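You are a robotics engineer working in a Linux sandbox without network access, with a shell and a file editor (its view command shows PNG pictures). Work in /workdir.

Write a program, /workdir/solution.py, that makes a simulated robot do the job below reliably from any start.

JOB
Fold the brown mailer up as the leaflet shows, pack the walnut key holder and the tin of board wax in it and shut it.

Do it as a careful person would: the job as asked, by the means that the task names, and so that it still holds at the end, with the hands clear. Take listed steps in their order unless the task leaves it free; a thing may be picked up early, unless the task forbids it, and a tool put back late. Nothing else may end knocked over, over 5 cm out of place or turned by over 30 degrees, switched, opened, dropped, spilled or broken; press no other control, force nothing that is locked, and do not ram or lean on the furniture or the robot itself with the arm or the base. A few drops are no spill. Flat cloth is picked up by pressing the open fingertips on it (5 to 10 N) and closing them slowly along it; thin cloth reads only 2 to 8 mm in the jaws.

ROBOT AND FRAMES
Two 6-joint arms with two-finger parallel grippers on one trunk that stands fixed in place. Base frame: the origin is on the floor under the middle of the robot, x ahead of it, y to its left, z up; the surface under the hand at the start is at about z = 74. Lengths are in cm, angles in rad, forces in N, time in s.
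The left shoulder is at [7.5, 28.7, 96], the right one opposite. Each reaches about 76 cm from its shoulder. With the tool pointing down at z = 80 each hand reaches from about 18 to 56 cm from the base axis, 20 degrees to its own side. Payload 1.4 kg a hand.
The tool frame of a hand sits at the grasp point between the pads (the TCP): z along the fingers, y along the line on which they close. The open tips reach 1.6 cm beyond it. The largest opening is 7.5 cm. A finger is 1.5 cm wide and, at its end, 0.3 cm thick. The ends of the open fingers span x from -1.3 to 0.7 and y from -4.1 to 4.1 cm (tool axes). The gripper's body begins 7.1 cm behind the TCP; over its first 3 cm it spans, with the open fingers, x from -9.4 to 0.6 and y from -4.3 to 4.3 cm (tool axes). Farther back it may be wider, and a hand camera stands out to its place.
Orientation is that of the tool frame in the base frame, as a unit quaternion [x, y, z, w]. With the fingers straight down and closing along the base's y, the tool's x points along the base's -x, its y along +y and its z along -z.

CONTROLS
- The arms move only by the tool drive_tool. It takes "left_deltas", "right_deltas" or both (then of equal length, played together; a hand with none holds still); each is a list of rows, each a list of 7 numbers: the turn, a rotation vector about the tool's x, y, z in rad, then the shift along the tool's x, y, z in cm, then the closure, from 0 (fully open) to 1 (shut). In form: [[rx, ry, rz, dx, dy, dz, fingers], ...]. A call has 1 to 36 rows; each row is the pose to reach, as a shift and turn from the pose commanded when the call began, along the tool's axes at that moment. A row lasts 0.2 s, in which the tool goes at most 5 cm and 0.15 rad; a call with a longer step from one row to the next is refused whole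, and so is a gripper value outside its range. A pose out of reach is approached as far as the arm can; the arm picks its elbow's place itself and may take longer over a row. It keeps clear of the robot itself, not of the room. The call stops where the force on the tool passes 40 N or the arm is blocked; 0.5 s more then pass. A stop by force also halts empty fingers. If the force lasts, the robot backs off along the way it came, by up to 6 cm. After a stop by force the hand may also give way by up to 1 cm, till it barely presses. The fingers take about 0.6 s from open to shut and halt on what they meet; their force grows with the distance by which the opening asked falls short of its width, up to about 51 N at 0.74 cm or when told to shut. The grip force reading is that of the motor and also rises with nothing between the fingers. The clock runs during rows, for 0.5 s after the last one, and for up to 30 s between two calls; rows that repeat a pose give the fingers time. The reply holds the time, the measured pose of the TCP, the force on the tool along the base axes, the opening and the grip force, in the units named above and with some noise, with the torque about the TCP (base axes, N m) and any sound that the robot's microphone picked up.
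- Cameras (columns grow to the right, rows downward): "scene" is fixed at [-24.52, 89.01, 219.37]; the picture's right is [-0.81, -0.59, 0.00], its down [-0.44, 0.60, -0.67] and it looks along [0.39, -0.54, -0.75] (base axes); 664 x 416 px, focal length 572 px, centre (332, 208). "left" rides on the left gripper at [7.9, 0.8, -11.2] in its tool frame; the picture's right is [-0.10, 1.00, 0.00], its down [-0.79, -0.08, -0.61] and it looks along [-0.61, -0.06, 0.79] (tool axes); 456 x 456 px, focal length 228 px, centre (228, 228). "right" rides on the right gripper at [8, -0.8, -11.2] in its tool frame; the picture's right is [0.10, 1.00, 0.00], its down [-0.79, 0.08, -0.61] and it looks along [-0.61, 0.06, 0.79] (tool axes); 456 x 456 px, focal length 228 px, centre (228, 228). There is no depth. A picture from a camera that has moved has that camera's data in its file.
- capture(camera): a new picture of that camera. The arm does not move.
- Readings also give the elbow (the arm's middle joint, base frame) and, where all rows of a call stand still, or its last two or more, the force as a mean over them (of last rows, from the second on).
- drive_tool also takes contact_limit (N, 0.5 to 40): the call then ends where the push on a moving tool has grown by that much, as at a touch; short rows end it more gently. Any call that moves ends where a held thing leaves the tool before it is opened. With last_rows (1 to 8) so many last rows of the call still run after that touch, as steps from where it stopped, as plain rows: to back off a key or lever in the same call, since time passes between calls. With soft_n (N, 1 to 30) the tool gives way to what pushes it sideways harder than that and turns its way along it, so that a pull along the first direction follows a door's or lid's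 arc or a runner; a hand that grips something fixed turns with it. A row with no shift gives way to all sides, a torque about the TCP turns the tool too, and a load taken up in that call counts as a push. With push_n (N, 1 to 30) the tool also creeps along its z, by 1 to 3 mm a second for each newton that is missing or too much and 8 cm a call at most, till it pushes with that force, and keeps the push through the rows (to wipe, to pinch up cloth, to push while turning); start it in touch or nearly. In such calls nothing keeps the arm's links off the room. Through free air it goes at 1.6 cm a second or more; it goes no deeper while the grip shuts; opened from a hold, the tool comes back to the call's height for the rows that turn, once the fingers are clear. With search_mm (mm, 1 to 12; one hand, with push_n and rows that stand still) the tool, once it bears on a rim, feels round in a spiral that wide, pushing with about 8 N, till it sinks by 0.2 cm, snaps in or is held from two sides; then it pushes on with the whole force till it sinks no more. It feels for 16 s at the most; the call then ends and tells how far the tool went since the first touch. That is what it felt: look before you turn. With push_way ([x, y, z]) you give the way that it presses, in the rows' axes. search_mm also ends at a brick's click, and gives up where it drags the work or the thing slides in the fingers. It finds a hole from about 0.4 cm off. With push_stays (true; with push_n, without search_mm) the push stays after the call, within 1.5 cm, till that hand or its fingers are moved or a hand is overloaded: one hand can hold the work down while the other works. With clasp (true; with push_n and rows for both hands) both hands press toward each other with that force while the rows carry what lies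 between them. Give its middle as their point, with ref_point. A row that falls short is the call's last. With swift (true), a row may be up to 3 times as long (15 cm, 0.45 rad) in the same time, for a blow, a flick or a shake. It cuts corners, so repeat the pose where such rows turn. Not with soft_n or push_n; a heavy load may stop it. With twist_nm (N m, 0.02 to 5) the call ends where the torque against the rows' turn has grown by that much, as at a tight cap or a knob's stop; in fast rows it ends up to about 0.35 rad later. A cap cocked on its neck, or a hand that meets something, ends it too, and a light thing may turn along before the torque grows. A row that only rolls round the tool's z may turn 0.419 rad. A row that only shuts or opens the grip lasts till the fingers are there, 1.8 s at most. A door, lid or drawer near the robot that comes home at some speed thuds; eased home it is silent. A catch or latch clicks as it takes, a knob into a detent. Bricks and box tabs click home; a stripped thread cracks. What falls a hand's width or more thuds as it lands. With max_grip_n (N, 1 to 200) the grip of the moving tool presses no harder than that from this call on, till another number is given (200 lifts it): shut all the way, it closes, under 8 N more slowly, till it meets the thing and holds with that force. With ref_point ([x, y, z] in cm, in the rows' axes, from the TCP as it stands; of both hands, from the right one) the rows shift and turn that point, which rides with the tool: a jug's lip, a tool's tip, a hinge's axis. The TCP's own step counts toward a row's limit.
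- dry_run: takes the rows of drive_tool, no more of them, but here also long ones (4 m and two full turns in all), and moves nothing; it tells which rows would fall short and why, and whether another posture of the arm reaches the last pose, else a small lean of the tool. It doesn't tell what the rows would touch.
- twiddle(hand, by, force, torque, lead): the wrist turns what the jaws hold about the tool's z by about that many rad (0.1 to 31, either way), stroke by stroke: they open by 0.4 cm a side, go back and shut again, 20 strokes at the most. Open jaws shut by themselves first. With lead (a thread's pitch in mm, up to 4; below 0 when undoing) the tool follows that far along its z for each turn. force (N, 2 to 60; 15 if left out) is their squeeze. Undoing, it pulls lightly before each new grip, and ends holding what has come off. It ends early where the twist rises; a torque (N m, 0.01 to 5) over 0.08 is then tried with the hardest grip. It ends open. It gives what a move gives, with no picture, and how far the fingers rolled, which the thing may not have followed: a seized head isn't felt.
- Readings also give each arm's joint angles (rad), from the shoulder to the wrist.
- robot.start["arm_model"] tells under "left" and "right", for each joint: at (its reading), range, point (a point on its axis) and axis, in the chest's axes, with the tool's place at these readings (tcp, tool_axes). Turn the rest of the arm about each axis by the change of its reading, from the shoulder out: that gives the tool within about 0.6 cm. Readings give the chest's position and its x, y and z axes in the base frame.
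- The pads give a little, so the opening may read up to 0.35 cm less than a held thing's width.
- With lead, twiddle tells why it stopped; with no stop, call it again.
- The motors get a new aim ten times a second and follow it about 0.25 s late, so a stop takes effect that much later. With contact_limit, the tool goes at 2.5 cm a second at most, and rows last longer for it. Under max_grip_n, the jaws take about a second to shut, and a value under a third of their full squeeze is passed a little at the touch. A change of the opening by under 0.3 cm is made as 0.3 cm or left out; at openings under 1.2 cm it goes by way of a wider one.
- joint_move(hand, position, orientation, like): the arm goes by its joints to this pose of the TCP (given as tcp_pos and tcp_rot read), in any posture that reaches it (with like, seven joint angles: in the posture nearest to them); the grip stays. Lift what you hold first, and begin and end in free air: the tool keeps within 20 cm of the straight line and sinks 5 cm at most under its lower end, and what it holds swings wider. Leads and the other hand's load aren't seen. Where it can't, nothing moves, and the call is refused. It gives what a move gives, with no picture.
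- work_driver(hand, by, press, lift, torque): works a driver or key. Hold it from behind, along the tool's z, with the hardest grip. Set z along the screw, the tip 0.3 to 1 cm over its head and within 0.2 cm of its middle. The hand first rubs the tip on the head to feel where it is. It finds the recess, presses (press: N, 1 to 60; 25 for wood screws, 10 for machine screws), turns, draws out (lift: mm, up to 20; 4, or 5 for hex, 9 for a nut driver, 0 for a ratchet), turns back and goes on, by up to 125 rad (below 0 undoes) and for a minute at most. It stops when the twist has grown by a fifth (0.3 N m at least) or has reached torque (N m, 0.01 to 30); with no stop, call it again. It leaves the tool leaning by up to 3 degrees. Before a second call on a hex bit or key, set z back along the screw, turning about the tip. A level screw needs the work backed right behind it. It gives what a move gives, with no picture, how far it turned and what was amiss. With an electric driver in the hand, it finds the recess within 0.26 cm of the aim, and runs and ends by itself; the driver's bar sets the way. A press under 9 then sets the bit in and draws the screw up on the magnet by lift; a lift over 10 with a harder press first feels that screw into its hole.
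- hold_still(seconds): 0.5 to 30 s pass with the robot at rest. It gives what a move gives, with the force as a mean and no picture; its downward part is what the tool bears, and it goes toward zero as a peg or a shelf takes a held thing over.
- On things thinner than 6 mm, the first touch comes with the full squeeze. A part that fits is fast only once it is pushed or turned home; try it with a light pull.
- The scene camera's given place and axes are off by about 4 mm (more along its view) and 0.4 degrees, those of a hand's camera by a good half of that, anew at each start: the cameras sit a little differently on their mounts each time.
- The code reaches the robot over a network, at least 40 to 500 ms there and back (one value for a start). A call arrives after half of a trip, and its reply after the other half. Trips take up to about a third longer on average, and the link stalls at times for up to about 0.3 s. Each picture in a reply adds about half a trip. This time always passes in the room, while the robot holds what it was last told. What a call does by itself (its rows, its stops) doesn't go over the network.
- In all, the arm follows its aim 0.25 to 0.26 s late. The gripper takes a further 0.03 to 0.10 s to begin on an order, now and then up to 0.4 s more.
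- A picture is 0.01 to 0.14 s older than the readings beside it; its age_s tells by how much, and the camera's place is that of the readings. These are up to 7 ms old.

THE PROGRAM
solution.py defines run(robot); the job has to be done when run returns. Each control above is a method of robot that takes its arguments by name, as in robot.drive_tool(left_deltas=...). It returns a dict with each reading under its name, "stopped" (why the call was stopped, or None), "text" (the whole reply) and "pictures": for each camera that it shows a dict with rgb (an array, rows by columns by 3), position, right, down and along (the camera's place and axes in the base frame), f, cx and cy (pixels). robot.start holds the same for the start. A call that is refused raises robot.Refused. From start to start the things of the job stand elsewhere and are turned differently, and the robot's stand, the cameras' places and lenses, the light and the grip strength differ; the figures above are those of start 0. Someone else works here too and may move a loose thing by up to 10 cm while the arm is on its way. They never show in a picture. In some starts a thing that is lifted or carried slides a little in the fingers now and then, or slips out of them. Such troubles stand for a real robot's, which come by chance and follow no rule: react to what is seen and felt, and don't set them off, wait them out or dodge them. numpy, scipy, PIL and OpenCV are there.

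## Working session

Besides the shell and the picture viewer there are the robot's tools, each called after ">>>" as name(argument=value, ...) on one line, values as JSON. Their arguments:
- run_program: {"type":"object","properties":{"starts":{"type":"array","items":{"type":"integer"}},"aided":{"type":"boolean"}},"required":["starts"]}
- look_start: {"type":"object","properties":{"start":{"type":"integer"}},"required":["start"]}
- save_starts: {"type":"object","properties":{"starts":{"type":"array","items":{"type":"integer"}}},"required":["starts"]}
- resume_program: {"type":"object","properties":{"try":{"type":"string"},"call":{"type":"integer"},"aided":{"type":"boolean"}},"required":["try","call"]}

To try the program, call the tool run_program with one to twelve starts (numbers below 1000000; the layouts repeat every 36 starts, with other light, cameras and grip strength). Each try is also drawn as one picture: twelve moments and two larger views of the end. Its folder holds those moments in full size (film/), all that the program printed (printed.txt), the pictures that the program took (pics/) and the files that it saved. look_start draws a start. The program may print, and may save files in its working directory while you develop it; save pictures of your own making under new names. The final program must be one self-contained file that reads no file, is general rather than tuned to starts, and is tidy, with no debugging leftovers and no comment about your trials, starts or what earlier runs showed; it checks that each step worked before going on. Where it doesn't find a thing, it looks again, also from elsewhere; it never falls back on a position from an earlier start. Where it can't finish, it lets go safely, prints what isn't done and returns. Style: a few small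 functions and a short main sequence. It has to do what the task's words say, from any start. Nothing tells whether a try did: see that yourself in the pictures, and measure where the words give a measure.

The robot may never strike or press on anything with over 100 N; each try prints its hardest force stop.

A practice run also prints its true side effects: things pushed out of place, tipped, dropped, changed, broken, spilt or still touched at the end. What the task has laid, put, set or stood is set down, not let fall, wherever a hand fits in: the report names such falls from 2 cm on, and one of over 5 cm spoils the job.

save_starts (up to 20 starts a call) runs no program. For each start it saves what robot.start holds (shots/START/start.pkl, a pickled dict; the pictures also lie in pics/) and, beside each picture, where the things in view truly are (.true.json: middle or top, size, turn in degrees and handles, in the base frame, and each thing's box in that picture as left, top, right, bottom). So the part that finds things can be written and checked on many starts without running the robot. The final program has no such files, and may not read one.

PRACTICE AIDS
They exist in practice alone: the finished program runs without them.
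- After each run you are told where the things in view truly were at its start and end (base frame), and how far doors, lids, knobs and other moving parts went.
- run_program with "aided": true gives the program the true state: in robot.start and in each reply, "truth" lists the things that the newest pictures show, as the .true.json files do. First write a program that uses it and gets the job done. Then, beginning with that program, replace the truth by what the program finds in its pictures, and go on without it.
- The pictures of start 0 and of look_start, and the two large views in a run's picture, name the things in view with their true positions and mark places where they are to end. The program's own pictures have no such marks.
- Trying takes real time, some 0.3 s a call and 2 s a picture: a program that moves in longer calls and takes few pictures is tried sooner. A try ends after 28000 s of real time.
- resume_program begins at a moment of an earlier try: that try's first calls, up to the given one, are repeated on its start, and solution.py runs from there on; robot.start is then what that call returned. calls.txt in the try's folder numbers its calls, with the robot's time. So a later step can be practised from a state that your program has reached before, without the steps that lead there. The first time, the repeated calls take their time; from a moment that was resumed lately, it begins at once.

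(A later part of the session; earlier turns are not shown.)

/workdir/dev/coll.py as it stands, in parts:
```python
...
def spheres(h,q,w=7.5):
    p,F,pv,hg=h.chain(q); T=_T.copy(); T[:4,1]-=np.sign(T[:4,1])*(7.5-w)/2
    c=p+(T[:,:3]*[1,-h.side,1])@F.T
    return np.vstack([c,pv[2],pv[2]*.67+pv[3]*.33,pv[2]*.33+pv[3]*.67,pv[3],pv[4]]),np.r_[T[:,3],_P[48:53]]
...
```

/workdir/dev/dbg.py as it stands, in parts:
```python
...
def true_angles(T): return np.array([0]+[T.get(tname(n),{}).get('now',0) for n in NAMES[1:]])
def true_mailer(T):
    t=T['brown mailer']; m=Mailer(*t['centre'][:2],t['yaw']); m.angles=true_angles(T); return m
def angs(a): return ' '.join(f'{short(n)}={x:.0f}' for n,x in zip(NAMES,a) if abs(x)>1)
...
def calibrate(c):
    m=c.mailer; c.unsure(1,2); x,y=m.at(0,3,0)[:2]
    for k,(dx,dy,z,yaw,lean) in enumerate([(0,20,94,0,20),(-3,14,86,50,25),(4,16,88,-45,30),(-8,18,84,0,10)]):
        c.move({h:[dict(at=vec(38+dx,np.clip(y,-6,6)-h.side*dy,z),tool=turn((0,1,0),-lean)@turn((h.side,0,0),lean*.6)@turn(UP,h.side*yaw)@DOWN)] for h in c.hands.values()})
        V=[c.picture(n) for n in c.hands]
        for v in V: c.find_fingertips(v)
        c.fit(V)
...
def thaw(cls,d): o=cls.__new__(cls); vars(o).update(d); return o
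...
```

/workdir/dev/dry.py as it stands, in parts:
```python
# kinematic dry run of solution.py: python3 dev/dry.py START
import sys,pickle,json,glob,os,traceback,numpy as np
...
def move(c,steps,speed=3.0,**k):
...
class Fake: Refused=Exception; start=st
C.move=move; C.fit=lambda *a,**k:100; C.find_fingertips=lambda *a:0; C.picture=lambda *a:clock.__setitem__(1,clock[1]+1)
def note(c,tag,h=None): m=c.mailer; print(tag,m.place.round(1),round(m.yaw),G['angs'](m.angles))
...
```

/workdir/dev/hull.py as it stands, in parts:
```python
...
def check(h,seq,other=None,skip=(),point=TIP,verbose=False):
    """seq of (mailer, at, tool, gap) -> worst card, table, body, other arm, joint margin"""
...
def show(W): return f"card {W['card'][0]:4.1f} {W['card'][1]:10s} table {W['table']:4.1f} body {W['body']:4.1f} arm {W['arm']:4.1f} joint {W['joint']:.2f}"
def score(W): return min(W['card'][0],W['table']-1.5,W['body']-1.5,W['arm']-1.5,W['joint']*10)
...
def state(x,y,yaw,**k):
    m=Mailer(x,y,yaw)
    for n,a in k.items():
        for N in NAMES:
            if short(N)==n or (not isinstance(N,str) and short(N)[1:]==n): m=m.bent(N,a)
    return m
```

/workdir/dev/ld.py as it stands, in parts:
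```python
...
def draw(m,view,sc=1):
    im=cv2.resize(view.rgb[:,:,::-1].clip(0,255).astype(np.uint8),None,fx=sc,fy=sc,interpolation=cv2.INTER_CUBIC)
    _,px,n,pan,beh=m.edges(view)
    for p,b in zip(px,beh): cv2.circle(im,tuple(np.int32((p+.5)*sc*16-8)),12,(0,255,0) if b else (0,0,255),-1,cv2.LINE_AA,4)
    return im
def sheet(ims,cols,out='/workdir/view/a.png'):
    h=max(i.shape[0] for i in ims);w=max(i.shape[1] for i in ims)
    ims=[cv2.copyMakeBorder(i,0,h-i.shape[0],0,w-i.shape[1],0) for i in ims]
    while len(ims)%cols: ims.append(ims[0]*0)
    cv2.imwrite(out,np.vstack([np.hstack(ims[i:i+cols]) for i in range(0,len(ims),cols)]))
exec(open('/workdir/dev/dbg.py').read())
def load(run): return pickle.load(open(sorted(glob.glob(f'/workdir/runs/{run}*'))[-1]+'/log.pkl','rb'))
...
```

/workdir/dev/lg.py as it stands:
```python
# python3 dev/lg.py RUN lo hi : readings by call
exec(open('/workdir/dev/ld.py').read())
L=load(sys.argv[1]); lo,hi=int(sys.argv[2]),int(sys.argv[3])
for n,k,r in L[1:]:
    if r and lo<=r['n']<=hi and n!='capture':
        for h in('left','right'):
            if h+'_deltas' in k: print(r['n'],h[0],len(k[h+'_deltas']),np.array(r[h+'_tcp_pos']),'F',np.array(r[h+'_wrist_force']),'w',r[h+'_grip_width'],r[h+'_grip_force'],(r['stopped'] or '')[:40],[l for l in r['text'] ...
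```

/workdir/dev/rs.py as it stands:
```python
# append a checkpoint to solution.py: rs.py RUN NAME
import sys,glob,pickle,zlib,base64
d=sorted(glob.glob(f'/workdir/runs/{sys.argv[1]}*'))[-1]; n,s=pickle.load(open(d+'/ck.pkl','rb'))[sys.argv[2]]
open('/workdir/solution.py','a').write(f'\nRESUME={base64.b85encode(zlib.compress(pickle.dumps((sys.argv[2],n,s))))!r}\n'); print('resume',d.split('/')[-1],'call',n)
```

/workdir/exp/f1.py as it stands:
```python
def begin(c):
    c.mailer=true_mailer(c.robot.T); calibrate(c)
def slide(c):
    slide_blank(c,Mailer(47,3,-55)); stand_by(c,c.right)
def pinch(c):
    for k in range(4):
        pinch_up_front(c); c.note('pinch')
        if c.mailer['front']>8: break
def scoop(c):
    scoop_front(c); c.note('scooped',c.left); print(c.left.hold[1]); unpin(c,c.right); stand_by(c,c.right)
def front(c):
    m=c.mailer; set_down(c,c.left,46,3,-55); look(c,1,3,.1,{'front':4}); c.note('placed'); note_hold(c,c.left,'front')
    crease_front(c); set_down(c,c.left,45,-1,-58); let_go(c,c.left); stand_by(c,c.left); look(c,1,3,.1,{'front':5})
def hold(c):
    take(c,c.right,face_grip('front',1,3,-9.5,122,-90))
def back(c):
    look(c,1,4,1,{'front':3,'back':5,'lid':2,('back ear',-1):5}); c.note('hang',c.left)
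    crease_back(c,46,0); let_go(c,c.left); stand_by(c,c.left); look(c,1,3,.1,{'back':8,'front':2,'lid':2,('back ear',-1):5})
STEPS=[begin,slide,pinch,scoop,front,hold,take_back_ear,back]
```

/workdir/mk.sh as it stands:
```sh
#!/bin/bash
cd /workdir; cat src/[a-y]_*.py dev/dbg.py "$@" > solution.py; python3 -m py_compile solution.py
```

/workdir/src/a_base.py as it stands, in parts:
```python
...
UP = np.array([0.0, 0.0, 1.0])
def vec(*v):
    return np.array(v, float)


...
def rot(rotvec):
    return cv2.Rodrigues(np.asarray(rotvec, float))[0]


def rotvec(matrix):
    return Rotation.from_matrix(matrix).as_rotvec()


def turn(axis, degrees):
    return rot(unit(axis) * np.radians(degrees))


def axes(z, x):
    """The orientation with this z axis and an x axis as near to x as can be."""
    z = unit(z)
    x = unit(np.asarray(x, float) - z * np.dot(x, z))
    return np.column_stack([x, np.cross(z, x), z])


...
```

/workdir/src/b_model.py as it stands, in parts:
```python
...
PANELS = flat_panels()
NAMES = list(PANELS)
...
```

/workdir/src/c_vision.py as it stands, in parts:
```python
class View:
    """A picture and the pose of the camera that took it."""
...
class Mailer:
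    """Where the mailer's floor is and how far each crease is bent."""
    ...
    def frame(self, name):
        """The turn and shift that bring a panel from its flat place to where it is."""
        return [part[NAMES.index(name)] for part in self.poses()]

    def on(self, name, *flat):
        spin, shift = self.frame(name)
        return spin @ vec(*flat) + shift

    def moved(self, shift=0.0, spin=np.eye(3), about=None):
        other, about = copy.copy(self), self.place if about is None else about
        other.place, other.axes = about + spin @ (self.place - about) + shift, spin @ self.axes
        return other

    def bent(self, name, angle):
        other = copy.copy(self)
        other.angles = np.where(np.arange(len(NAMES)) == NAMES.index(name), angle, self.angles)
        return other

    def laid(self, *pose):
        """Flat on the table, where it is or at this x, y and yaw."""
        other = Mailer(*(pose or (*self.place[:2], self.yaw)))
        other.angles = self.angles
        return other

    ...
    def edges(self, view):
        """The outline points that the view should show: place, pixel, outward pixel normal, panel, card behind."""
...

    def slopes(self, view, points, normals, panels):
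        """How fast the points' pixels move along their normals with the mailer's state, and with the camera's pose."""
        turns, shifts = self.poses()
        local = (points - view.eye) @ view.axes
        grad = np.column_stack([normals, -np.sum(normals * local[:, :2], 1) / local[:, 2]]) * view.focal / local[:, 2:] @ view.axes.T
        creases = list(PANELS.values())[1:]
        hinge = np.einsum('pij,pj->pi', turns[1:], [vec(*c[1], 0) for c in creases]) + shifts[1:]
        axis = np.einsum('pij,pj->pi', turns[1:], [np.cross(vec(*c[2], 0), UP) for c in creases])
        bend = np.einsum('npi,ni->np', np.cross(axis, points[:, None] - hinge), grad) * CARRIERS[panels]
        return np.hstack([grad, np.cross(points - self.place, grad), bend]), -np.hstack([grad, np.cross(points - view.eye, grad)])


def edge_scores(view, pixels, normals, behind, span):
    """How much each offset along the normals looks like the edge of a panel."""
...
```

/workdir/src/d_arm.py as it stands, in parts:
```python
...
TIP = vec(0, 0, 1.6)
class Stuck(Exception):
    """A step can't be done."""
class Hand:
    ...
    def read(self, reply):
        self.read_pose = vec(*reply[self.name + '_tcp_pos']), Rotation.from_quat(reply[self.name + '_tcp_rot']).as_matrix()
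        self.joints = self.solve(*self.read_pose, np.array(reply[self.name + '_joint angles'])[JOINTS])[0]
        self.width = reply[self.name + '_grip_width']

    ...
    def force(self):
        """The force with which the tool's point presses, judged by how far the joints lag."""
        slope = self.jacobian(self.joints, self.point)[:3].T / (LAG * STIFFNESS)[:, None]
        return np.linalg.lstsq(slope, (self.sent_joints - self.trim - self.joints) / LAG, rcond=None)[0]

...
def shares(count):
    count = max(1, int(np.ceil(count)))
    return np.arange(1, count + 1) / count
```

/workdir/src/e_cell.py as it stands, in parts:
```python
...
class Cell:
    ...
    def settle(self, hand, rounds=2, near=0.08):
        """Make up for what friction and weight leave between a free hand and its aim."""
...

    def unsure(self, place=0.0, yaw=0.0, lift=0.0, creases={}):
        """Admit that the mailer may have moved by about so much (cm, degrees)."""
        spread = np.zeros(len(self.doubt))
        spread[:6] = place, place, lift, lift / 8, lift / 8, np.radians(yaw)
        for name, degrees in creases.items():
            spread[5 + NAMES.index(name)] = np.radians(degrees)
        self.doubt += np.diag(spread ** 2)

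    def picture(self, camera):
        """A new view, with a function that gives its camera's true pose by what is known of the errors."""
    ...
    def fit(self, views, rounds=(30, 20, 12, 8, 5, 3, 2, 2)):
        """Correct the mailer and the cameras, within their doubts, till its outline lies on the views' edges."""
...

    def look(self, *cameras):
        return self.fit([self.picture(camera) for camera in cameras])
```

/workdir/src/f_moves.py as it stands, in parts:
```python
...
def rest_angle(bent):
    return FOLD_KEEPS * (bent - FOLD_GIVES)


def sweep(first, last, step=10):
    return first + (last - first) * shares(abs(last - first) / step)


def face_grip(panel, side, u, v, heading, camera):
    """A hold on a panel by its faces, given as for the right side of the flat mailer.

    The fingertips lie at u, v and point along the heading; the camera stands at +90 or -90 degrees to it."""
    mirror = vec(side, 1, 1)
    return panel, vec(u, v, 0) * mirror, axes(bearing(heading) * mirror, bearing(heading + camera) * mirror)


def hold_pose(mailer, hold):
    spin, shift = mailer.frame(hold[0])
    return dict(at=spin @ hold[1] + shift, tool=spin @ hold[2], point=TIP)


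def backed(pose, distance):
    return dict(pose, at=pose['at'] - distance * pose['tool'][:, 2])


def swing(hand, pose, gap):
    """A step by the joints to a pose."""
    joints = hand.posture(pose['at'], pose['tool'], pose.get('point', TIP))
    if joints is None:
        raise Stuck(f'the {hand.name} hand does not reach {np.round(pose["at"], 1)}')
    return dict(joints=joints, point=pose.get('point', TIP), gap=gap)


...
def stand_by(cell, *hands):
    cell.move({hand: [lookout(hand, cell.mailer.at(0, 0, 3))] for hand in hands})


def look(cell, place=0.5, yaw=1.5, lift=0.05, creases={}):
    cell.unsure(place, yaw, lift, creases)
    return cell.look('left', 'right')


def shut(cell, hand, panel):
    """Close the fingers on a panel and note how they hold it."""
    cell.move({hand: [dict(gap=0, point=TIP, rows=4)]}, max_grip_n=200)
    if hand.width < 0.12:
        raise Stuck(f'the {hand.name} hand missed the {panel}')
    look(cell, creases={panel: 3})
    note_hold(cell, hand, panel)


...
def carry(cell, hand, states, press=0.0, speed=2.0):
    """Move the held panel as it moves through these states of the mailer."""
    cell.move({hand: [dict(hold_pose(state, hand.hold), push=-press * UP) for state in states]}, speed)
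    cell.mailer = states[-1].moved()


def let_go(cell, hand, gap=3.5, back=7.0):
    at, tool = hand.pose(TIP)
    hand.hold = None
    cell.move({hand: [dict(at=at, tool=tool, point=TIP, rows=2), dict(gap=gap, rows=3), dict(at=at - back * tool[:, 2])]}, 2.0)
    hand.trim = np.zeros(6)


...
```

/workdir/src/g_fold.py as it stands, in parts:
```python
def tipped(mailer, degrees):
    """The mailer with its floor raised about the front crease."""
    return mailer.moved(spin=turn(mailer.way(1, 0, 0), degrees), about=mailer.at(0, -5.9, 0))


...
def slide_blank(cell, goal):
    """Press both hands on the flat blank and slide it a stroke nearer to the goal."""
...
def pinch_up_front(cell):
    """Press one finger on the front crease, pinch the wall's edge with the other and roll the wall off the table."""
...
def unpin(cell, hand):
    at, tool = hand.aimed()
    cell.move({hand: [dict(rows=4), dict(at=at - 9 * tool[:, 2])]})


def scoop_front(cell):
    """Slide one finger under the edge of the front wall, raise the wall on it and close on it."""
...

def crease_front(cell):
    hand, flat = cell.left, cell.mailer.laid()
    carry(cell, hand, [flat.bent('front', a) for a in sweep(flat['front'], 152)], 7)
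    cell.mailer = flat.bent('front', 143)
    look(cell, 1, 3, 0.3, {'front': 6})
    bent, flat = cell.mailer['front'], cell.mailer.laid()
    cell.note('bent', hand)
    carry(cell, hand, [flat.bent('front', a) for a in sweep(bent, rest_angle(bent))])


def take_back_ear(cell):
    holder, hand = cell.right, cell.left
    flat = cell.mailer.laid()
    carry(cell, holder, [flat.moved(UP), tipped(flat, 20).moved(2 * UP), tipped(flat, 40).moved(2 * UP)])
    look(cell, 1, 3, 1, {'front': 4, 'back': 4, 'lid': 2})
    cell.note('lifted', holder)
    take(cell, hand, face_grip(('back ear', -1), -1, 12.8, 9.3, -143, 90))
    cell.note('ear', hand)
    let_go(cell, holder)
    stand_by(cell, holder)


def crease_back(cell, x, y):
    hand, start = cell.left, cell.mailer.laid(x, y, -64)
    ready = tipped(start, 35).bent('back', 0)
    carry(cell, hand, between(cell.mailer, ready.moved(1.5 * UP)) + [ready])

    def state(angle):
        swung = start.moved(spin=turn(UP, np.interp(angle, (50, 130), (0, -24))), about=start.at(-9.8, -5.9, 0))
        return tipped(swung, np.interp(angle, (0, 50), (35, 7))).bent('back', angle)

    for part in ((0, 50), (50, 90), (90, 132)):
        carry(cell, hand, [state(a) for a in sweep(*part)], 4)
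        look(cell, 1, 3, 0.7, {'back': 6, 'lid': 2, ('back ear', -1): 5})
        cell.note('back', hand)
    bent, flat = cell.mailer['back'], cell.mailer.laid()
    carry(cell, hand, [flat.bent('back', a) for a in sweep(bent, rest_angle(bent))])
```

```bash
cd /workdir; python3 dev/lg.py 045 63 73; cat > exp/f3.py <<'E'
def hold(c): pass
def probe(c):
    h=c.right; flat=c.mailer.laid(); T=c.robot.T
    def st(t):
        r=c.robot.L[-1][2]; F=r['right_wrist_force'],r['right_ft_torque']
        c.picture('scene'); b=T['brown mailer']
        print(t,b['centre'],b['tilt'],angs(true_angles(T)),F,h.force().round(1))
    st('0')
    for z in (4,8,12,16):
        carry(c,h,[flat.moved(z*UP)]); st(f'z{z}')
    for a in (15,30,45,60):
        try: carry(c,h,[tipped(flat,a).moved(16*UP)]); st(f'a{a}')
        except Stuck as e: print(e); break
    carry(c,h,[flat.moved(16*UP)]); st('back')
    carry(c,h,[flat]); st('down'); let_go(c,h); st('free')
STEPS=[hold,probe]
E
./mk.sh exp/f3.py; python3 dev/rs.py 045 hold
```

```text
63 r 12 [ 42.7  -10.11  83.11] F [0.5 0.7 0.8] w 3.5 0.0  []
66 r 6 [41.78 -7.2  79.03] F [ 0.7 -0.1  0.4] w 3.5 0.1  []
67 r 6 [41.81 -7.2  78.87] F [ 1.2 -0.3  1.6] w 0.24 52.1  []
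70 r 13 [38.97 -8.92 78.59] F [0.9 0.7 0.6] w 0.24 52.2  []
73 l 16 [42.87 18.39 87.94] F [ 2.6  1.4 -0.7] w 3.47 0.1  []
resume 045_start9 call 69
```

>>> resume_program(try="045_start9", call=69, aided=true)

```text
start 9: the program ran to its end; ended at 137 s after 23 calls; force stops 0; side effects: none; picture: runs/046_start9/film.png
truly, at the start (base frame, cm): brown mailer middle [44.8, 1.3, 74.1], turned -76.0 degrees; walnut key holder middle [42.8, 35.0, 74.9], turned 156.0 degrees; brown mailer inside top [45.2, 1.4, 74.3], turned -76.0 degrees; tin of board wax middle [42.3, -29.7, 74.9], turned 151.0 degrees; brown mailer left front ear middle [33.3, 10.9, 74.1], turned to -0.0 degrees (shut 90.0, open 0.0); brown mailer right front ear middle [39.1, -12.6, 74.1], turned to -0.0 degrees (shut 90.0, open 0.0); brown mailer left outer wall middle [41.7, 13.9, 74.1], turned to -0.0 degrees (shut 90.0, open 0.0); brown mailer left wall top middle [40.9, 17.3, 74.1], turned to 0.0 degrees (shut 90.0, open 0.0); brown mailer left inner wall middle [40.1, 20.6, 74.1], turned to 0.0 degrees (shut 90.0, open 0.0); brown mailer front wall middle [36.1, -0.9, 74.1], turned to 0.0 degrees (shut 90.0, open 0.0); brown mailer right outer wall middle [48.0, -11.3, 74.1], turned to -0.0 degrees (shut 90.0, open 0.0); brown mailer right wall top middle [48.8, -14.7, 74.1], turned to 0.0 degrees (shut 90.0, open 0.0); brown mailer left back ear middle [50.6, 15.2, 74.1], turned to 0.0 degrees (shut 90.0, open 0.0); brown mailer right inner wall middle [49.6, -18.1, 74.1], turned to 0.0 degrees (shut 90.0, open 0.0); brown mailer back wall middle [53.6, 3.5, 74.1], turned to -0.0 degrees (shut 90.0, open 0.0); brown mailer right back ear middle [56.4,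 -8.3, 74.1], turned to 0.0 degrees (shut 90.0, open 0.0)
truly, at the end (base frame, cm): brown mailer middle [45.2, -1.0, 74.2], turned -58.0 degrees; walnut key holder middle [42.8, 35.0, 74.9], turned 156.0 degrees; brown mailer inside top [45.6, -0.7, 74.3], turned -58.0 degrees; tin of board wax middle [42.3, -29.7, 74.9], turned 151.0 degrees; brown mailer right front ear middle [45.5, -15.0, 76.9], turned to -5.7 degrees (shut 90.0, open 0.0); brown mailer front wall middle [39.4, -4.5, 77.1], turned to 72.2 degrees (shut 90.0, open 0.0); brown mailer right outer wall middle [52.0, -12.0, 74.2], turned to 0.2 degrees (shut 90.0, open 0.0); brown mailer right wall top middle [53.9, -15.0, 74.2], turned to 0.0 degrees (shut 90.0, open 0.0); brown mailer right inner wall middle [55.7, -17.9, 74.2], turned to -0.0 degrees (shut 90.0, open 0.0); brown mailer right back ear middle [59.2, -6.6, 74.2], turned to 0.1 degrees (shut 90.0, open 0.0); brown mailer left front ear middle [32.9, 5.7, 76.9], turned to -5.7 degrees (shut 90.0, open 0.0); brown mailer back wall middle [53.0, 3.8, 74.1], turned to -0.0 degrees (shut 90.0, open 0.0); brown mailer left outer wall middle [38.4, 10.1, 74.2], turned to 0.3 degrees (shut 90.0, open 0.0); brown mailer left inner wall middle [34.8, 16.0, 74.2], turned to -0.0 degrees (shut 90.0, open 0.0); brown mailer left wall top middle [36.6, 13.1, 74.2], turned to 0.0 degrees (shut 90.0, open 0.0); brown mailer left back ear middle [46.5, 14.0, 74.2], turned to 1.0 degrees (shut 90.0, open 0.0)
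truly, parts that move: brown mailer left front ear turns from 90 (shut) to 0 (open) degrees: -0 at the start, -16.5 to -0 on the way, -5.7 at the end; brown mailer right front ear turns from 90 (shut) to 0 (open) degrees: -0 at the start, -16.5 to -0 on the way, -5.7 at the end; brown mailer left outer wall turns from 90 (shut) to 0 (open) degrees: -0 at the start, -0 to 0.7 on the way, 0.3 at the end; brown mailer left wall top turns from 90 (shut) to 0 (open) degrees: 0 at the start, 0 to 0 on the way, 0 at the end; brown mailer left inner wall turns from 90 (shut) to 0 (open) degrees: 0 at the start, 0 to 0 on the way, -0 at the end; brown mailer front wall turns from 90 (shut) to 0 (open) degrees: 0 at the start, 0 to 144.7 on the way, 72.2 at the end; brown mailer right outer wall turns from 90 (shut) to 0 (open) degrees: -0 at the start, -0 to 0.7 on the way, 0.2 at the end; brown mailer right wall top turns from 90 (shut) to 0 (open) degrees: 0 at the start, 0 to 0 on the way, 0 at the end
0 [45.5, -0.9, 74.2] 0 front=79 Rfe=-6 Lfe=-6 Lbe=1 Lw=1 ([0.3, -0.7, 0.9], [0.05, 0.06, 0.01]) [ 0.2  0.8 -3.3]
z4 [45.3, -1.0, 77.2] 6 front=74 Rfe=-6 Lfe=-6 Lbe=1 Lw=1 ([-1.2, 0.0, -1.1], [0.01, -0.08, -0.01]) [-0.4 -0.3  2.4]
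z8 [45.1, -1.1, 80.6] 13 front=67 Rfe=-6 Lfe=-6 Lbe=1 Lw=1 ([-0.4, 0.0, -1.5], [0.01, -0.08, 0.07]) [-0.5 -0.9  3.4]
z12 [45.0, -1.1, 83.7] 19 front=61 Rfe=-6 Lfe=-6 Lbe=1 Lw=1 ([0.8, -0.3, -1.5], [0.02, -0.03, 0.01]) [-0.7 -1.5  4.7]
z16 [44.7, -1.3, 86.9] 26 front=54 Rfe=-6 Lfe=-6 Lbe=1 Lw=1 ([-0.5, 1.2, -2.6], [-0.05, 0.03, -0.04]) [-0.5 -1.2  4.1]
a15 [44.6, -1.4, 87.0] 25 front=41 Rfe=-6 Lfe=-6 Lbe=1 Lw=1 ([2.5, 1.1, 0.5], [-0.11, 0.05, -0.05]) [0.7 0.6 1.2]
a30 [44.9, -1.2, 88.1] 14 front=38 Rfe=-6 Lfe=-6 Lbe=1 Lw=1 ([2.0, 0.3, -0.5], [-0.1, 0.1, -0.04]) [-0.  -0.2  2.2]
a45 [45.1, -1.0, 89.2] 1 front=36 Rfe=-6 Lfe=-6 Lbe=1 Lw=1 ([0.8, -0.2, -1.0], [-0.09, 0.09, -0.01]) [-2.1 -2.4  4.3]
a60 [45.2, -1.1, 90.3] 12 front=34 Rfe=-6 Lfe=-6 Lbe=1 Lw=1 ([0.9, 0.4, 1.2], [-0.08, 0.09, 0.0]) [-1.3 -0.9  2.1]
back [44.8, -1.3, 87.2] 26 front=54 Rfe=-6 Lfe=-6 Lw=1 ([-1.9, -0.8, -1.1], [0.02, -0.04, 0.02]) [-0.5 -0.9  1.7]
down [45.3, -1.0, 74.2] 0 front=80 Rfe=-6 Lfe=-6 Lw=1 ([0.8, -0.6, 0.9], [0.03, 0.08, 0.0]) [ 0.4  0.7 -2.4]
free [45.2, -1.0, 74.2] 0 front=72 Rfe=-6 Lfe=-6 Lw=1 ([0.2, 0.0, -1.4], [-0.04, -0.02, -0.01]) [-0.3 -0.6  2.8]
[92] == probe: [45.2 -0.6  0.2] -58 t0 true [45.2 -1.   0.2] -58 t0 front=80/72 Rfe=-0/-6 Lfe=0/-6
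```

```bash
cd /workdir; cat > dev/s3.py <<'E'
exec(open('/workdir/dev/ld.py').read()); exec(open('/workdir/dev/hull.py').read())
import itertools
res=[]
for x,yaw,t,z in itertools.product((40,45),(-50,-60,-70),(0,10,20,30),(5,9,13)):
    m=tipped(state(x,0,yaw,front=36),t).moved(z*UP)
    p=hold_pose(m,face_grip('front',1,3,-9.5,122,-90))
    A=check(HR,[(m,p['at'],p['tool'],.3)],skip=['front'])
    if A['q'] is None: continue
    S=coll.spheres(HR,A['q'],.3)
    for hd in (-143,-130,-120):
        g=hold_pose(m,face_grip(('back ear',-1),-1,12.8,9.3,hd,90))
        B=check(HL,[(m,backed(g,d)['at'],g['tool'],3.5) for d in (7,3,0)],S,skip=[('back ear',-1)])
        res.append((min(score(A)+5*(A['card'][0]<1)*0,score(B)),x,yaw,t,z,hd,show(A),show(B),min(A['joint'],B['joint'])))
res.sort(key=lambda r:-r[-1]-(r[0]>.3))
for r in res[:14]: print('%.1f'%r[0],*r[1:8])
E
python3 dev/s3.py
```

```text
0.3 45 -50 20 9 -143 card  2.6 tip:floor  table  8.0 body  4.1 arm 99.0 joint 0.19 card  0.6 palm:Lw    table 11.2 body 15.5 arm 23.2 joint 0.03
0.1 45 -50 20 5 -143 card  2.6 tip:floor  table  4.0 body  2.5 arm 99.0 joint 0.01 card  0.6 palm:Lw    table  7.2 body 15.3 arm 23.2 joint 0.13
-10.0 40 -50 0 5 -143 card  2.6 tip:floor  table  7.9 body  6.0 arm 99.0 joint 0.21 card  0.6 palm:Lw    table  0.9 body 99.0 arm 99.0 joint -1.00
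-10.0 40 -50 0 5 -130 card  2.6 tip:floor  table  7.9 body  6.0 arm 99.0 joint 0.21 card -1.2 palm:Lw    table  0.9 body 99.0 arm 99.0 joint -1.00
-10.0 40 -50 0 5 -120 card  2.6 tip:floor  table  7.9 body  6.0 arm 99.0 joint 0.21 card -1.6 palm:Lw    table  0.9 body 99.0 arm 99.0 joint -1.00
-10.0 40 -50 0 9 -143 card  2.6 tip:floor  table 11.9 body  6.1 arm 99.0 joint 0.20 card  0.6 palm:Lw    table  4.9 body 99.0 arm 99.0 joint -1.00
-10.0 40 -50 0 9 -130 card  2.6 tip:floor  table 11.9 body  6.1 arm 99.0 joint 0.20 card -1.2 palm:Lw    table  4.9 body 99.0 arm 99.0 joint -1.00
-10.0 40 -50 0 9 -120 card  2.6 tip:floor  table 11.9 body  6.1 arm 99.0 joint 0.20 card -1.6 palm:Lw    table  4.9 body 99.0 arm 99.0 joint -1.00
-10.0 40 -50 0 13 -143 card  2.6 tip:floor  table 15.9 body  7.7 arm 99.0 joint 0.20 card  0.6 palm:Lw    table  8.9 body 99.0 arm 99.0 joint -1.00
-10.0 40 -50 0 13 -130 card  2.6 tip:floor  table 15.9 body  7.7 arm 99.0 joint 0.20 card -1.2 palm:Lw    table  8.9 body 99.0 arm 99.0 joint -1.00
-10.0 40 -50 0 13 -120 card  2.6 tip:floor  table 15.9 body  7.7 arm 99.0 joint 0.20 card -1.6 palm:Lw    table  8.9 body 99.0 arm 99.0 joint -1.00
-10.0 40 -50 10 5 -143 card  2.6 tip:floor  table  6.0 body  2.3 arm 99.0 joint 0.22 card  0.6 palm:Lw    table  4.3 body 11.0 arm 23.2 joint -1.00
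-10.0 40 -50 10 5 -130 card  2.6 tip:floor  table  6.0 body  2.3 arm 99.0 joint 0.22 card -1.2 palm:Lw    table  4.6 body 99.0 arm 99.0 joint -1.00
-10.0 40 -50 10 5 -120 card  2.6 tip:floor  table  6.0 body  2.3 arm 99.0 joint 0.22 card -1.6 palm:Lw    table  4.8 body 99.0 arm 99.0 joint -1.00
```

```bash
cd /workdir; cat > dev/s3.py <<'E'
exec(open('/workdir/dev/ld.py').read()); exec(open('/workdir/dev/hull.py').read())
import itertools
res=[]; E=('back ear',-1)
for x,y,yaw,(t,z) in itertools.product((40,45),(0,8),(-35,-45,-55,-65),((-8,5),(-13,8),(0,4),(10,4))):
    m=tipped(state(x,y,yaw,front=36 if t>=0 else 55),t).moved(z*UP)
    p=hold_pose(m,face_grip('front',1,3,-9.5,122,-90))
    A=check(HR,[(m,p['at'],p['tool'],.3)],skip=['front'])
    if A['q'] is None: continue
    S=coll.spheres(HR,A['q'],.3)
    for e in (25,35,45):
        g=hold_pose(m.bent(E,e),face_grip(E,-1,12.8,9.3,-143,90))
        B=check(HL,[(m.bent(E,e),backed(g,d)['at'],g['tool'],5.5) for d in (6,0)],S,skip=[E])
        res.append((min(score(A),score(B)),x,y,yaw,t,z,e,'%.2f %.1f'%(A['joint'],A['body']),show(B),min(A['joint'],B['joint'])))
res.sort(key=lambda r:-min(r[-1],.2)-(r[0]>.3)+r[6]/300)
for r in res[:22]: print('%.1f'%r[0],*r[1:9])
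E
python3 dev/s3.py
```

```text
0.7 40 8 -45 10 4 25 0.32 3.0 card  0.7 fing:Lw    table  5.5 body  8.5 arm 22.5 joint 0.37
0.7 45 0 -55 10 4 25 0.29 3.5 card  0.7 fing:Lw    table  5.5 body 18.4 arm 22.5 joint 0.28
0.7 45 8 -45 10 4 25 0.29 7.4 card  0.7 fing:Lw    table  5.5 body 13.3 arm 22.5 joint 0.32
0.7 40 8 -35 10 4 25 0.07 7.8 card  0.7 fing:Lw    table  5.5 body  4.0 arm 22.5 joint 0.42
0.7 40 0 -45 10 4 25 0.07 3.9 card  0.7 fing:Lw    table  5.5 body  8.5 arm 22.5 joint 0.43
-0.8 40 8 -45 0 4 25 0.33 7.2 card  0.7 fing:Lw    table  0.7 body  9.2 arm 22.5 joint 0.18
-0.8 40 0 -55 0 4 25 0.24 4.8 card  0.7 fing:Lw    table  0.7 body 14.5 arm 22.5 joint 0.18
-0.0 40 0 -55 0 4 35 0.24 4.8 card -0.0 fing:Lw    table  1.6 body 15.4 arm 22.1 joint 0.26
-0.0 40 8 -45 0 4 35 0.33 7.2 card -0.0 fing:Lw    table  1.6 body 10.8 arm 22.1 joint 0.28
-0.0 40 8 -45 10 4 35 0.32 3.0 card -0.0 fing:Lw    table  6.4 body 10.0 arm 22.1 joint 0.44
-0.0 45 0 -55 10 4 35 0.29 3.5 card -0.0 fing:Lw    table  6.4 body 19.1 arm 22.1 joint 0.32
-0.0 45 8 -45 10 4 35 0.29 7.4 card -0.0 fing:Lw    table  6.4 body 14.8 arm 22.1 joint 0.38
-0.0 45 8 -45 0 4 35 0.25 11.5 card -0.0 fing:Lw    table  1.6 body 15.8 arm 22.1 joint 0.18
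-0.5 40 0 -55 0 4 45 0.24 4.8 card -0.5 fing:Lw    table  2.5 body 16.9 arm 21.6 joint 0.25
-0.5 40 8 -45 0 4 45 0.33 7.2 card -0.5 fing:Lw    table  2.5 body 12.7 arm 21.6 joint 0.30
-0.5 40 8 -45 10 4 45 0.32 3.0 card -0.5 fing:Lw    table  7.3 body 12.0 arm 21.6 joint 0.45
-0.5 45 0 -55 10 4 45 0.29 3.5 card -0.5 fing:Lw    table  7.3 body 20.4 arm 21.6 joint 0.29
-0.5 45 8 -45 10 4 45 0.29 7.4 card -0.5 fing:Lw    table  7.3 body 16.6 arm 21.6 joint 0.37
-0.5 45 8 -45 0 4 45 0.25 11.5 card -0.5 fing:Lw    table  2.5 body 17.5 arm 21.6 joint 0.18
-0.8 45 8 -45 0 4 25 0.25 11.5 card  0.7 fing:Lw    table  0.7 body 14.2 arm 22.5 joint 0.09
-2.7 40 8 -45 -8 5 35 0.30 10.5 card -0.0 fing:Lw    table -1.2 body 11.6 arm 21.4 joint 0.10
-2.9 40 0 -45 -13 8 25 0.07 12.9 card  0.7 fing:Lw    table -1.4 body 10.2 arm 21.8 joint 0.17
```

```bash
cd /workdir; python3 - <<'E'
p='src/c_vision.py'; s=open(p).read()
s=s.replace('''    def laid(self, *pose):''','''    def hinge(self, name):
        """A point of a panel's crease, and the axis about which it folds."""
        _, point, way, _ = PANELS[name]
        return self.on(name, *point, 0), self.frame(name)[0] @ np.cross(vec(*way, 0), UP)

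    def hung(self, name, angle):
        """With a crease bent to this angle by a swing of the floor, not of the panel."""
        point, axis = self.hinge(name)
        return self.bent(name, angle).moved(spin=turn(axis, self[name] - angle), about=point)

    def laid(self, *pose):''')
s=s.replace('''    def slopes(self, view''','''    def support(self, view):
        """How well the view bears this outline out."""
        _, pixels, normals, _, behind = self.edges(view)
        return np.sum(edge_scores(view, pixels, normals, behind, 5).max(1).clip(0, 1) * np.where(behind, 0.5, 1) - 0.2) if len(pixels) else 0

    def slopes(self, view''')
open(p,'w').write(s)
p='src/e_cell.py'; s=open(p).read()
s=s.replace('''    def unsure(self, place=0.0, yaw=0.0, lift=0.0, creases={}):
        """Admit that the mailer may have moved by about so much (cm, degrees)."""
        spread = np.zeros(len(self.doubt))
        spread[:6] = place, place, lift, lift / 8, lift / 8, np.radians(yaw)
        for name, degrees in creases.items():
            spread[5 + NAMES.index(name)] = np.radians(degrees)
        self.doubt += np.diag(spread ** 2)
''','''    def unsure(self, place=0.0, yaw=0.0, lift=0.0, creases={}, hung={}):
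        """Admit that the mailer may have moved, its creases have bent, or its floor has swung about them (cm, degrees)."""
        spread = np.zeros(len(self.doubt))
        spread[:6] = place, place, lift, lift / 8, lift / 8, np.radians(yaw)
        for name, degrees in creases.items():
            spread[5 + NAMES.index(name)] = np.radians(degrees)
        self.doubt += np.diag(spread ** 2)
        for name, degrees in hung.items():
            (point, axis), way = self.mailer.hinge(name), np.zeros(len(self.doubt))
            way[:6], way[5 + NAMES.index(name)] = np.r_[np.cross(axis, point - self.mailer.place), -axis], 1
            self.doubt += np.outer(way, way) * np.radians(degrees) ** 2
''')
s=s.replace('''    def look(self, *cameras):
        return self.fit([self.picture(camera) for camera in cameras])
''','''    def look(self, place=0.5, yaw=1.5, lift=0.05, creases={}, hung={}, cameras=('left', 'right')):
        """Take pictures and correct the mailer; creases that are much in doubt are first tried at many angles."""
        views = [self.picture(camera) for camera in cameras]
        for change, doubts in ((Mailer.hung, hung), (Mailer.bent, creases)):
            for name in [name for name in doubts if doubts[name] > 6]:
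                angles = self.mailer[name] + np.arange(-2.5 * doubts[name], 2.5 * doubts[name] + 1, 3)
                self.mailer = max((change(self.mailer, name, a) for a in angles), key=lambda guess: sum(map(guess.support, views)))
        self.unsure(place, yaw, lift, *({name: min(degrees, 6) for name, degrees in doubts.items()} for doubts in (creases, hung)))
        return self.fit(views)
''')
open(p,'w').write(s)
import re
for p in ('src/f_moves.py','src/g_fold.py','dev/dbg.py','exp/f1.py'):
    s=open(p).read()
    s=s.replace('''def look(cell, place=0.5, yaw=1.5, lift=0.05, creases={}):
    cell.unsure(place, yaw, lift, creases)
    return cell.look('left', 'right')


''','')
    s=re.sub(r'\blook\((cell|c)(, ?)?',r'\1.look(',s)
    open(p,'w').write(s)
p='dev/dry.py'; s=open(p).read()
s=s.replace("C.move=move;","C.look=lambda *a,**k:clock.__setitem__(1,clock[1]+2); C.move=move;")
open(p,'w').write(s)
E
cat > /tmp/a.py <<'E'
exec(open('/workdir/dev/ld.py').read())
d=sorted(glob.glob('/workdir/runs/045*'))[-1]
P={r['n']:r for n,k,r in load('045')[1:] if n=='capture'}
f=[f for f in pickle.load(open(d+'/fits.pkl','rb')) if f['n']==72][0]
V=[]
for n,cam,eye,ax in f['views']:
    v=View(P[n]['pictures'][cam]); v.eye,v.axes=eye,ax; V.append(v)
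m=thaw(Mailer,f['before']); t=time.time()
for a in range(25,90,4): print(a,[round(m.hung('front',a).support(v)) for v in V],end='; ')
print(time.time()-t)
sheet([draw(m.hung('front',41),v) for v in V],2)
E
python3 /tmp/a.py
```

```text
25 [83, -29]; 29 [105, -2]; 33 [165, 47]; 37 [191, 69]; 41 [101, -45]; 45 [66, -17]; 49 [43, -20]; 53 [28, -35]; 57 [24, -46]; 61 [20, -42]; 65 [13, -41]; 69 [11, -43]; 73 [12, -54]; 77 [15, -53]; 81 [2, -56]; 85 [-1, -55]; 89 [9, -55]; 0.12654900550842285
```

View /workdir/view/a.png

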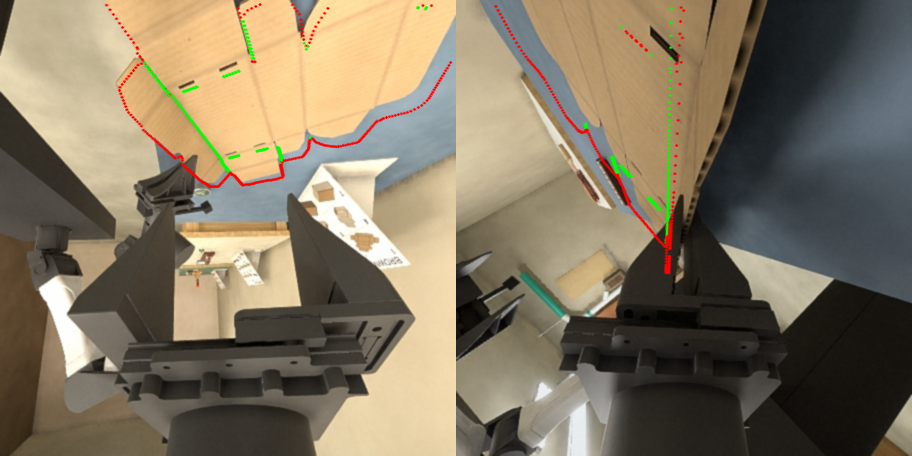

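```bash
cd /workdir; python3 - <<'E'
p='src/f_moves.py'; s=open(p).read()
a=s.index('def shut('); 
s=s[:a]+'''def shut(cell, hand, panel, **doubts):
    """Close the fingers on a panel and note how they hold it."""
    cell.move({hand: [dict(gap=0, point=TIP, rows=4)]}, max_grip_n=200)
    if hand.width < 0.12:
        raise Stuck(f'the {hand.name} hand missed the {panel}')
    cell.look(**{'creases': {panel: 5}, **doubts})
    note_hold(cell, hand, panel)


def note_hold(cell, hand, panel):
    (spin, shift), (at, tool) = cell.mailer.frame(panel), hand.pose(TIP)
    spot, facing = spin.T @ (at - shift) * (1, 1, 0), spin.T @ tool * vec(1, 1, 0)[:, None]
    hand.hold = panel, spot, axes(facing[:, 2], facing[:, 0])


def fork(cell, hand, hold, gap=3.5, run_up=5.0):
    """Bring the open fingers round a panel."""
    pose = hold_pose(cell.mailer, hold)
    cell.move({hand: [swing(hand, backed(pose, run_up + 4), gap), backed(pose, run_up)]}, max_grip_n=200)
    cell.look(creases={hold[0]: 2})
    cell.move({hand: [hold_pose(cell.mailer, hold)]}, 1.5)
    cell.settle(hand, 1, 0.2)


def take(cell, hand, hold):
    fork(cell, hand, hold)
    shut(cell, hand, hold[0])


def carry(cell, states, press=0.0, speed=2.0):
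    """Move what the hands hold as it moves through these states of the mailer."""
    cell.move({hand: [dict(hold_pose(state, hand.hold), push=-press * UP) for state in states] for hand in cell.hands.values() if hand.hold}, speed)
    cell.mailer = states[-1].moved()


def let_go(cell, hand, gap=3.5, back=7.0):
    at, tool = hand.pose(TIP)
    hand.hold = None
    cell.move({hand: [dict(at=at, tool=tool, point=TIP, rows=2), dict(gap=gap, rows=3), dict(at=at - back * tool[:, 2])]}, 2.0)
    hand.trim = np.zeros(6)


def between(first, last):
    """States of the mailer that lead from one to another."""
    spin, bend = rotvec(last.axes @ first.axes.T), last.angles - first.angles
    states = []
    for k in shares(max(np.linalg.norm(spin) / 0.15, np.abs(bend).max() / 10)):
        states.append(first.moved((last.place - first.place) * k, rot(spin * k)))
        states[-1].angles = first.angles + bend * k
    return states


def set_down(cell, x, y, yaw):
    """Carry the mailer, just off the table, to a place on it."""
    goal, lifted = cell.mailer.laid(x, y, yaw), cell.mailer.moved(1.5 * UP)
    carry(cell, [lifted] + between(lifted, goal.moved(1.5 * UP)) + [goal])
'''
open(p,'w').write(s)
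p='src/g_fold.py'; s=open(p).read()
a=s.index('def crease_front(')
s=s[:a]+'''def crease_front(cell):
    hand, flat = cell.left, cell.mailer.laid()
    carry(cell, [flat.bent('front', a) for a in sweep(flat['front'], 145)], 7)
    cell.mailer = flat.bent('front', 138)
    cell.look(1, 3, 0.3, {'front': 6})
    bent, flat = cell.mailer['front'], cell.mailer.laid()
    cell.note('bent', hand)
    carry(cell, [flat.bent('front', a) for a in sweep(bent, rest_angle(bent))])


def pitch(mailer):
    return np.degrees(np.arcsin(mailer.axes[2, 1]))


def take_back_ear(cell):
    """Hold the blank off the table by its front wall, and grip its left back ear."""
    ear, flat = ('back ear', -1), cell.mailer.laid()
    carry(cell, between(flat, tipped(flat.bent('front', flat['front'] - 40), 10).moved(4 * UP)))
    for _ in range(3):
        cell.look(0.5, 2, 0.5, {'back': 2}, {'front': 10})
        cell.note('lifted', cell.right)
        if abs(pitch(cell.mailer) - 11) < 4:
            break
        carry(cell, [tipped(cell.mailer, 11 - pitch(cell.mailer))])
    _, spot, facing = face_grip(ear, -1, 12.8, 9.3, -143, 90)
    fork(cell, cell.left, (ear, spot - 0.9 * UP, turn((0, 1, 0), 25) @ facing), 4.5)
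    cell.note('forked', cell.left)
    cell.mailer = cell.mailer.bent(ear, 25).hung('front', cell.mailer['front'] + 8)
    shut(cell, cell.left, ear, lift=0.3, creases={ear: 6, 'back': 4}, hung={'front': 7})
    cell.note('ear', cell.left)
    carry(cell, between(cell.mailer, tipped(cell.mailer.laid().bent('back', 0), 22)))
    let_go(cell, cell.right)
    stand_by(cell, cell.right)
    cell.mailer = cell.mailer.bent('front', flat['front'] - 5)
    cell.look(1, 3, 0.7, {'front': 6, 'back': 4, ear: 5})


def crease_back(cell, most):
    hand, ear, start = cell.left, ('back ear', -1), cell.mailer.laid()

    def state(angle):
        swung = start.moved(spin=turn(UP, np.interp(angle, (40, 130), (0, -80 - start.yaw))), about=start.at(-9.8, -5.9, 0))
        return tipped(swung, np.interp(angle, (0, 50, 90), (22, 5, 0))).bent('back', angle).bent(ear, np.interp(angle, (0, 40, 100, 155), (25, 20, 0, -30)))

    for part in ((0, 50), (50, 90), (90, 125), (125, most)):
        carry(cell, [state(a) for a in sweep(*part)], 5)
        cell.look(1, 3, 0.7, {'back': 7, 'lid': 2, ear: 6})
        cell.note('back', hand)
    bent, flat = cell.mailer['back'], cell.mailer.laid()
    carry(cell, between(flat, flat.bent('back', rest_angle(bent)).bent(ear, -5)))
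'''
open(p,'w').write(s)
E
cat > exp/f1.py <<'E'
def begin(c):
    c.mailer=true_mailer(c.robot.T); calibrate(c)
def slide(c):
    slide_blank(c,Mailer(47,3,-55)); stand_by(c,c.right)
def pinch(c):
    for k in range(4):
        pinch_up_front(c); c.note('pinch')
        if c.mailer['front']>8: break
def scoop(c):
    scoop_front(c); c.note('scooped',c.left); print(c.left.hold[1]); unpin(c,c.right); stand_by(c,c.right)
def front(c):
    m=c.mailer; set_down(c,46,3,-55); c.look(1,3,.1,{'front':4}); c.note('placed'); note_hold(c,c.left,'front')
    crease_front(c); set_down(c,45,0,-55); let_go(c,c.left); stand_by(c,c.left); c.look(1,3,.1,{'front':5})
def hold(c):
    take(c,c.right,face_grip('front',1,3,-9.5,122,-90))
def back(c):
    E=('back ear',-1); crease_back(c,145)
    def rest():
        c.move({c.left:[dict(gap=3.5,rows=4)]}); c.look(1,3,.1,{'back':8,'front':2,'lid':2,E:5}); c.note('rest',c.left)
    rest()
    for wait in (0,25):
        c.move({c.left:[hold_pose(c.mailer,c.left.hold)]}); shut(c,c.left,E); flat=c.mailer.laid()
        carry(c,between(flat,flat.bent('back',145).bent(E,-25)),5); c.look(1,3,.7,{'back':7,E:6}); c.note('again',c.left)
        if wait: c.move({c.left:[dict(rows=5*wait,push=-5*UP)]})
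        carry(c,between(c.mailer.laid(),flat)); rest()
STEPS=[begin,slide,pinch,scoop,front,hold,take_back_ear,back]
E
./mk.sh exp/f1.py; python3 dev/dry.py 9 | tail -22;  python3 dev/rs.py 045 hold
```

```text
   !! r body 0.2 , r table -0.5  take_back_ear:834 let_go:696
   !! r table 0.1  take_back_ear:835 stand_by:655
== take_back_ear [44.4 -0.4 76.4] -55 front=75 Lbe=25
back [44.2 -0.9 74.7] -58 front=75 back=50 Lbe=17
back [43.  -2.8 74.2] -69 front=75 back=90 Lbe=3
back [41.7 -4.2 74.2] -79 front=75 back=125 Lbe=-14
back [41.5 -4.4 74.2] -80 front=75 back=145 Lbe=-25
   !! l card -1.3 palm:Lw back:938 rest:937
rest [41.5 -4.4 74.2] -80 front=75 back=84 Lbe=-5
   !! l card -1.3 palm:Lw back:940
   !! l card -1.3 palm:Lw back:940 shut:660
again [41.5 -4.4 74.2] -80 front=75 back=145 Lbe=-25
   !! l card -1.3 palm:Lw back:943 rest:937
rest [41.5 -4.4 74.2] -80 front=75 back=84 Lbe=-5
   !! l card -1.3 palm:Lw back:940
   !! l card -1.3 palm:Lw back:940 shut:660
again [41.5 -4.4 74.2] -80 front=75 back=145 Lbe=-25
   !! l card -1.2 fing:Lw back:942
   !! l card -1.3 palm:Lw back:943 rest:937
rest [41.5 -4.4 74.2] -80 front=75 back=84 Lbe=-5
== back [41.5 -4.4 74.2] -80 front=75 back=84 Lbe=-5
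dry time 173 s, 60 pictures
resume 045_start9 call 69
```

```bash
cd /workdir; python3 dev/dry.py 9 | head -32 | tail -14; cat > dev/s4.py <<'E'
exec(open('/workdir/dev/ld.py').read()); exec(open('/workdir/dev/hull.py').read())
E=('back ear',-1)
for hd,u,v in((-143,12.8,9.3),(-150,12.6,9.0),(-155,12.6,9.0),(-160,12.5,9.0)):
    H=face_grip(E,-1,u,v,hd,90); print(hd)
    for yaw,t,b,e in ((-55,22,0,25),(-58,5,50,17),(-62,2,70,15),(-69,0,90,0),(-75,0,110,-10),(-80,0,130,-22),(-80,0,155,-32)):
        m=tipped(state(44,-2,yaw,front=75,back=b,Lbe=e),t); p=hold_pose(m,H)
        print('  ',b,e,show(check(HL,[(m,p['at'],p['tool'],.3)],skip=[E])))
E
python3 dev/s4.py
```

```text
lifted [45.2 -0.6 79.2] -58 front=40
STUCK the left hand does not reach [47.  23.2 83.8] ['take_back_ear:828', 'fork:676', 'swing:643']
dry time 3 s, 2 pictures
-143
   0 25 card -0.9 fing:Lw    table  8.2 body 15.5 arm 99.0 joint 0.54
   50 17 card -1.2 fing:Lw    table  5.0 body 15.0 arm 99.0 joint 0.78
   70 15 card -1.1 fing:Lw    table  3.5 body 15.8 arm 99.0 joint 0.80
   90 0 card  0.0 fing:Lw    table  2.0 body 17.9 arm 99.0 joint 0.79
   110 -10 card -0.7 fing:Lw    table  3.2 body 17.1 arm 99.0 joint 0.81
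   130 -22 card -1.1 fing:Lw    table  5.3 body 16.0 arm 99.0 joint 0.45
   155 -32 card -0.5 fing:Lw    table  4.9 body  8.9 arm 99.0 joint 0.21
-150
   0 25 card -0.4 fing:Lw    table  7.8 body 13.9 arm 99.0 joint 0.57
   50 17 card -0.6 fing:Lw    table  3.1 body 14.0 arm 99.0 joint 0.78
   70 15 card -0.6 fing:Lw    table  1.3 body 13.7 arm 99.0 joint 0.69
   90 0 card  0.1 fing:Lw    table -0.3 body 15.8 arm 99.0 joint 0.69
   110 -10 card -0.7 fing:Lw    table  1.0 body 16.5 arm 99.0 joint 0.67
   130 -22 card -0.4 fing:Lw    table  4.3 body 17.0 arm 99.0 joint 0.38
   155 -32 card -0.0 fing:Lw    table  4.6 body 10.7 arm 99.0 joint 0.14
-155
   0 25 card  0.6 fing:Lw    table  7.7 body 13.0 arm 99.0 joint 0.61
   50 17 card  0.4 fing:Lw    table  1.9 body 13.5 arm 99.0 joint 0.70
   70 15 card  0.3 fing:Lw    table -0.0 body 11.5 arm 99.0 joint 0.62
   90 0 card  0.2 fing:Lw    table -1.7 body 14.4 arm 99.0 joint 0.61
   110 -10 card  0.2 fing:Lw    table -0.3 body 16.2 arm 99.0 joint 0.57
   130 -22 card  0.5 fing:Lw    table  3.2 body 17.9 arm 99.0 joint 0.31
   155 -32 card  0.9 fing:Lw    table  4.5 body 12.2 arm 99.0 joint 0.07
-160
   0 25 card  1.2 fing:Lw    table  7.5 body 12.2 arm 99.0 joint 0.65
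   50 17 card  1.0 fing:Lw    table  0.7 body 11.3 arm 99.0 joint 0.62
   70 15 card  1.0 fing:Lw    table -1.4 body  9.4 arm 99.0 joint 0.52
   90 0 card  0.8 fing:Lw    table -3.1 body 13.0 arm 99.0 joint 0.55
   110 -10 card  0.9 fing:Lw    table -1.7 body 16.0 arm 99.0 joint 0.47
   130 -22 card  1.1 fing:Lw    table  2.0 body 18.5 arm 99.0 joint 0.24
   155 -32 card  1.5 fing:Lw    table  4.3 body 99.0 arm 99.0 joint -1.00
```

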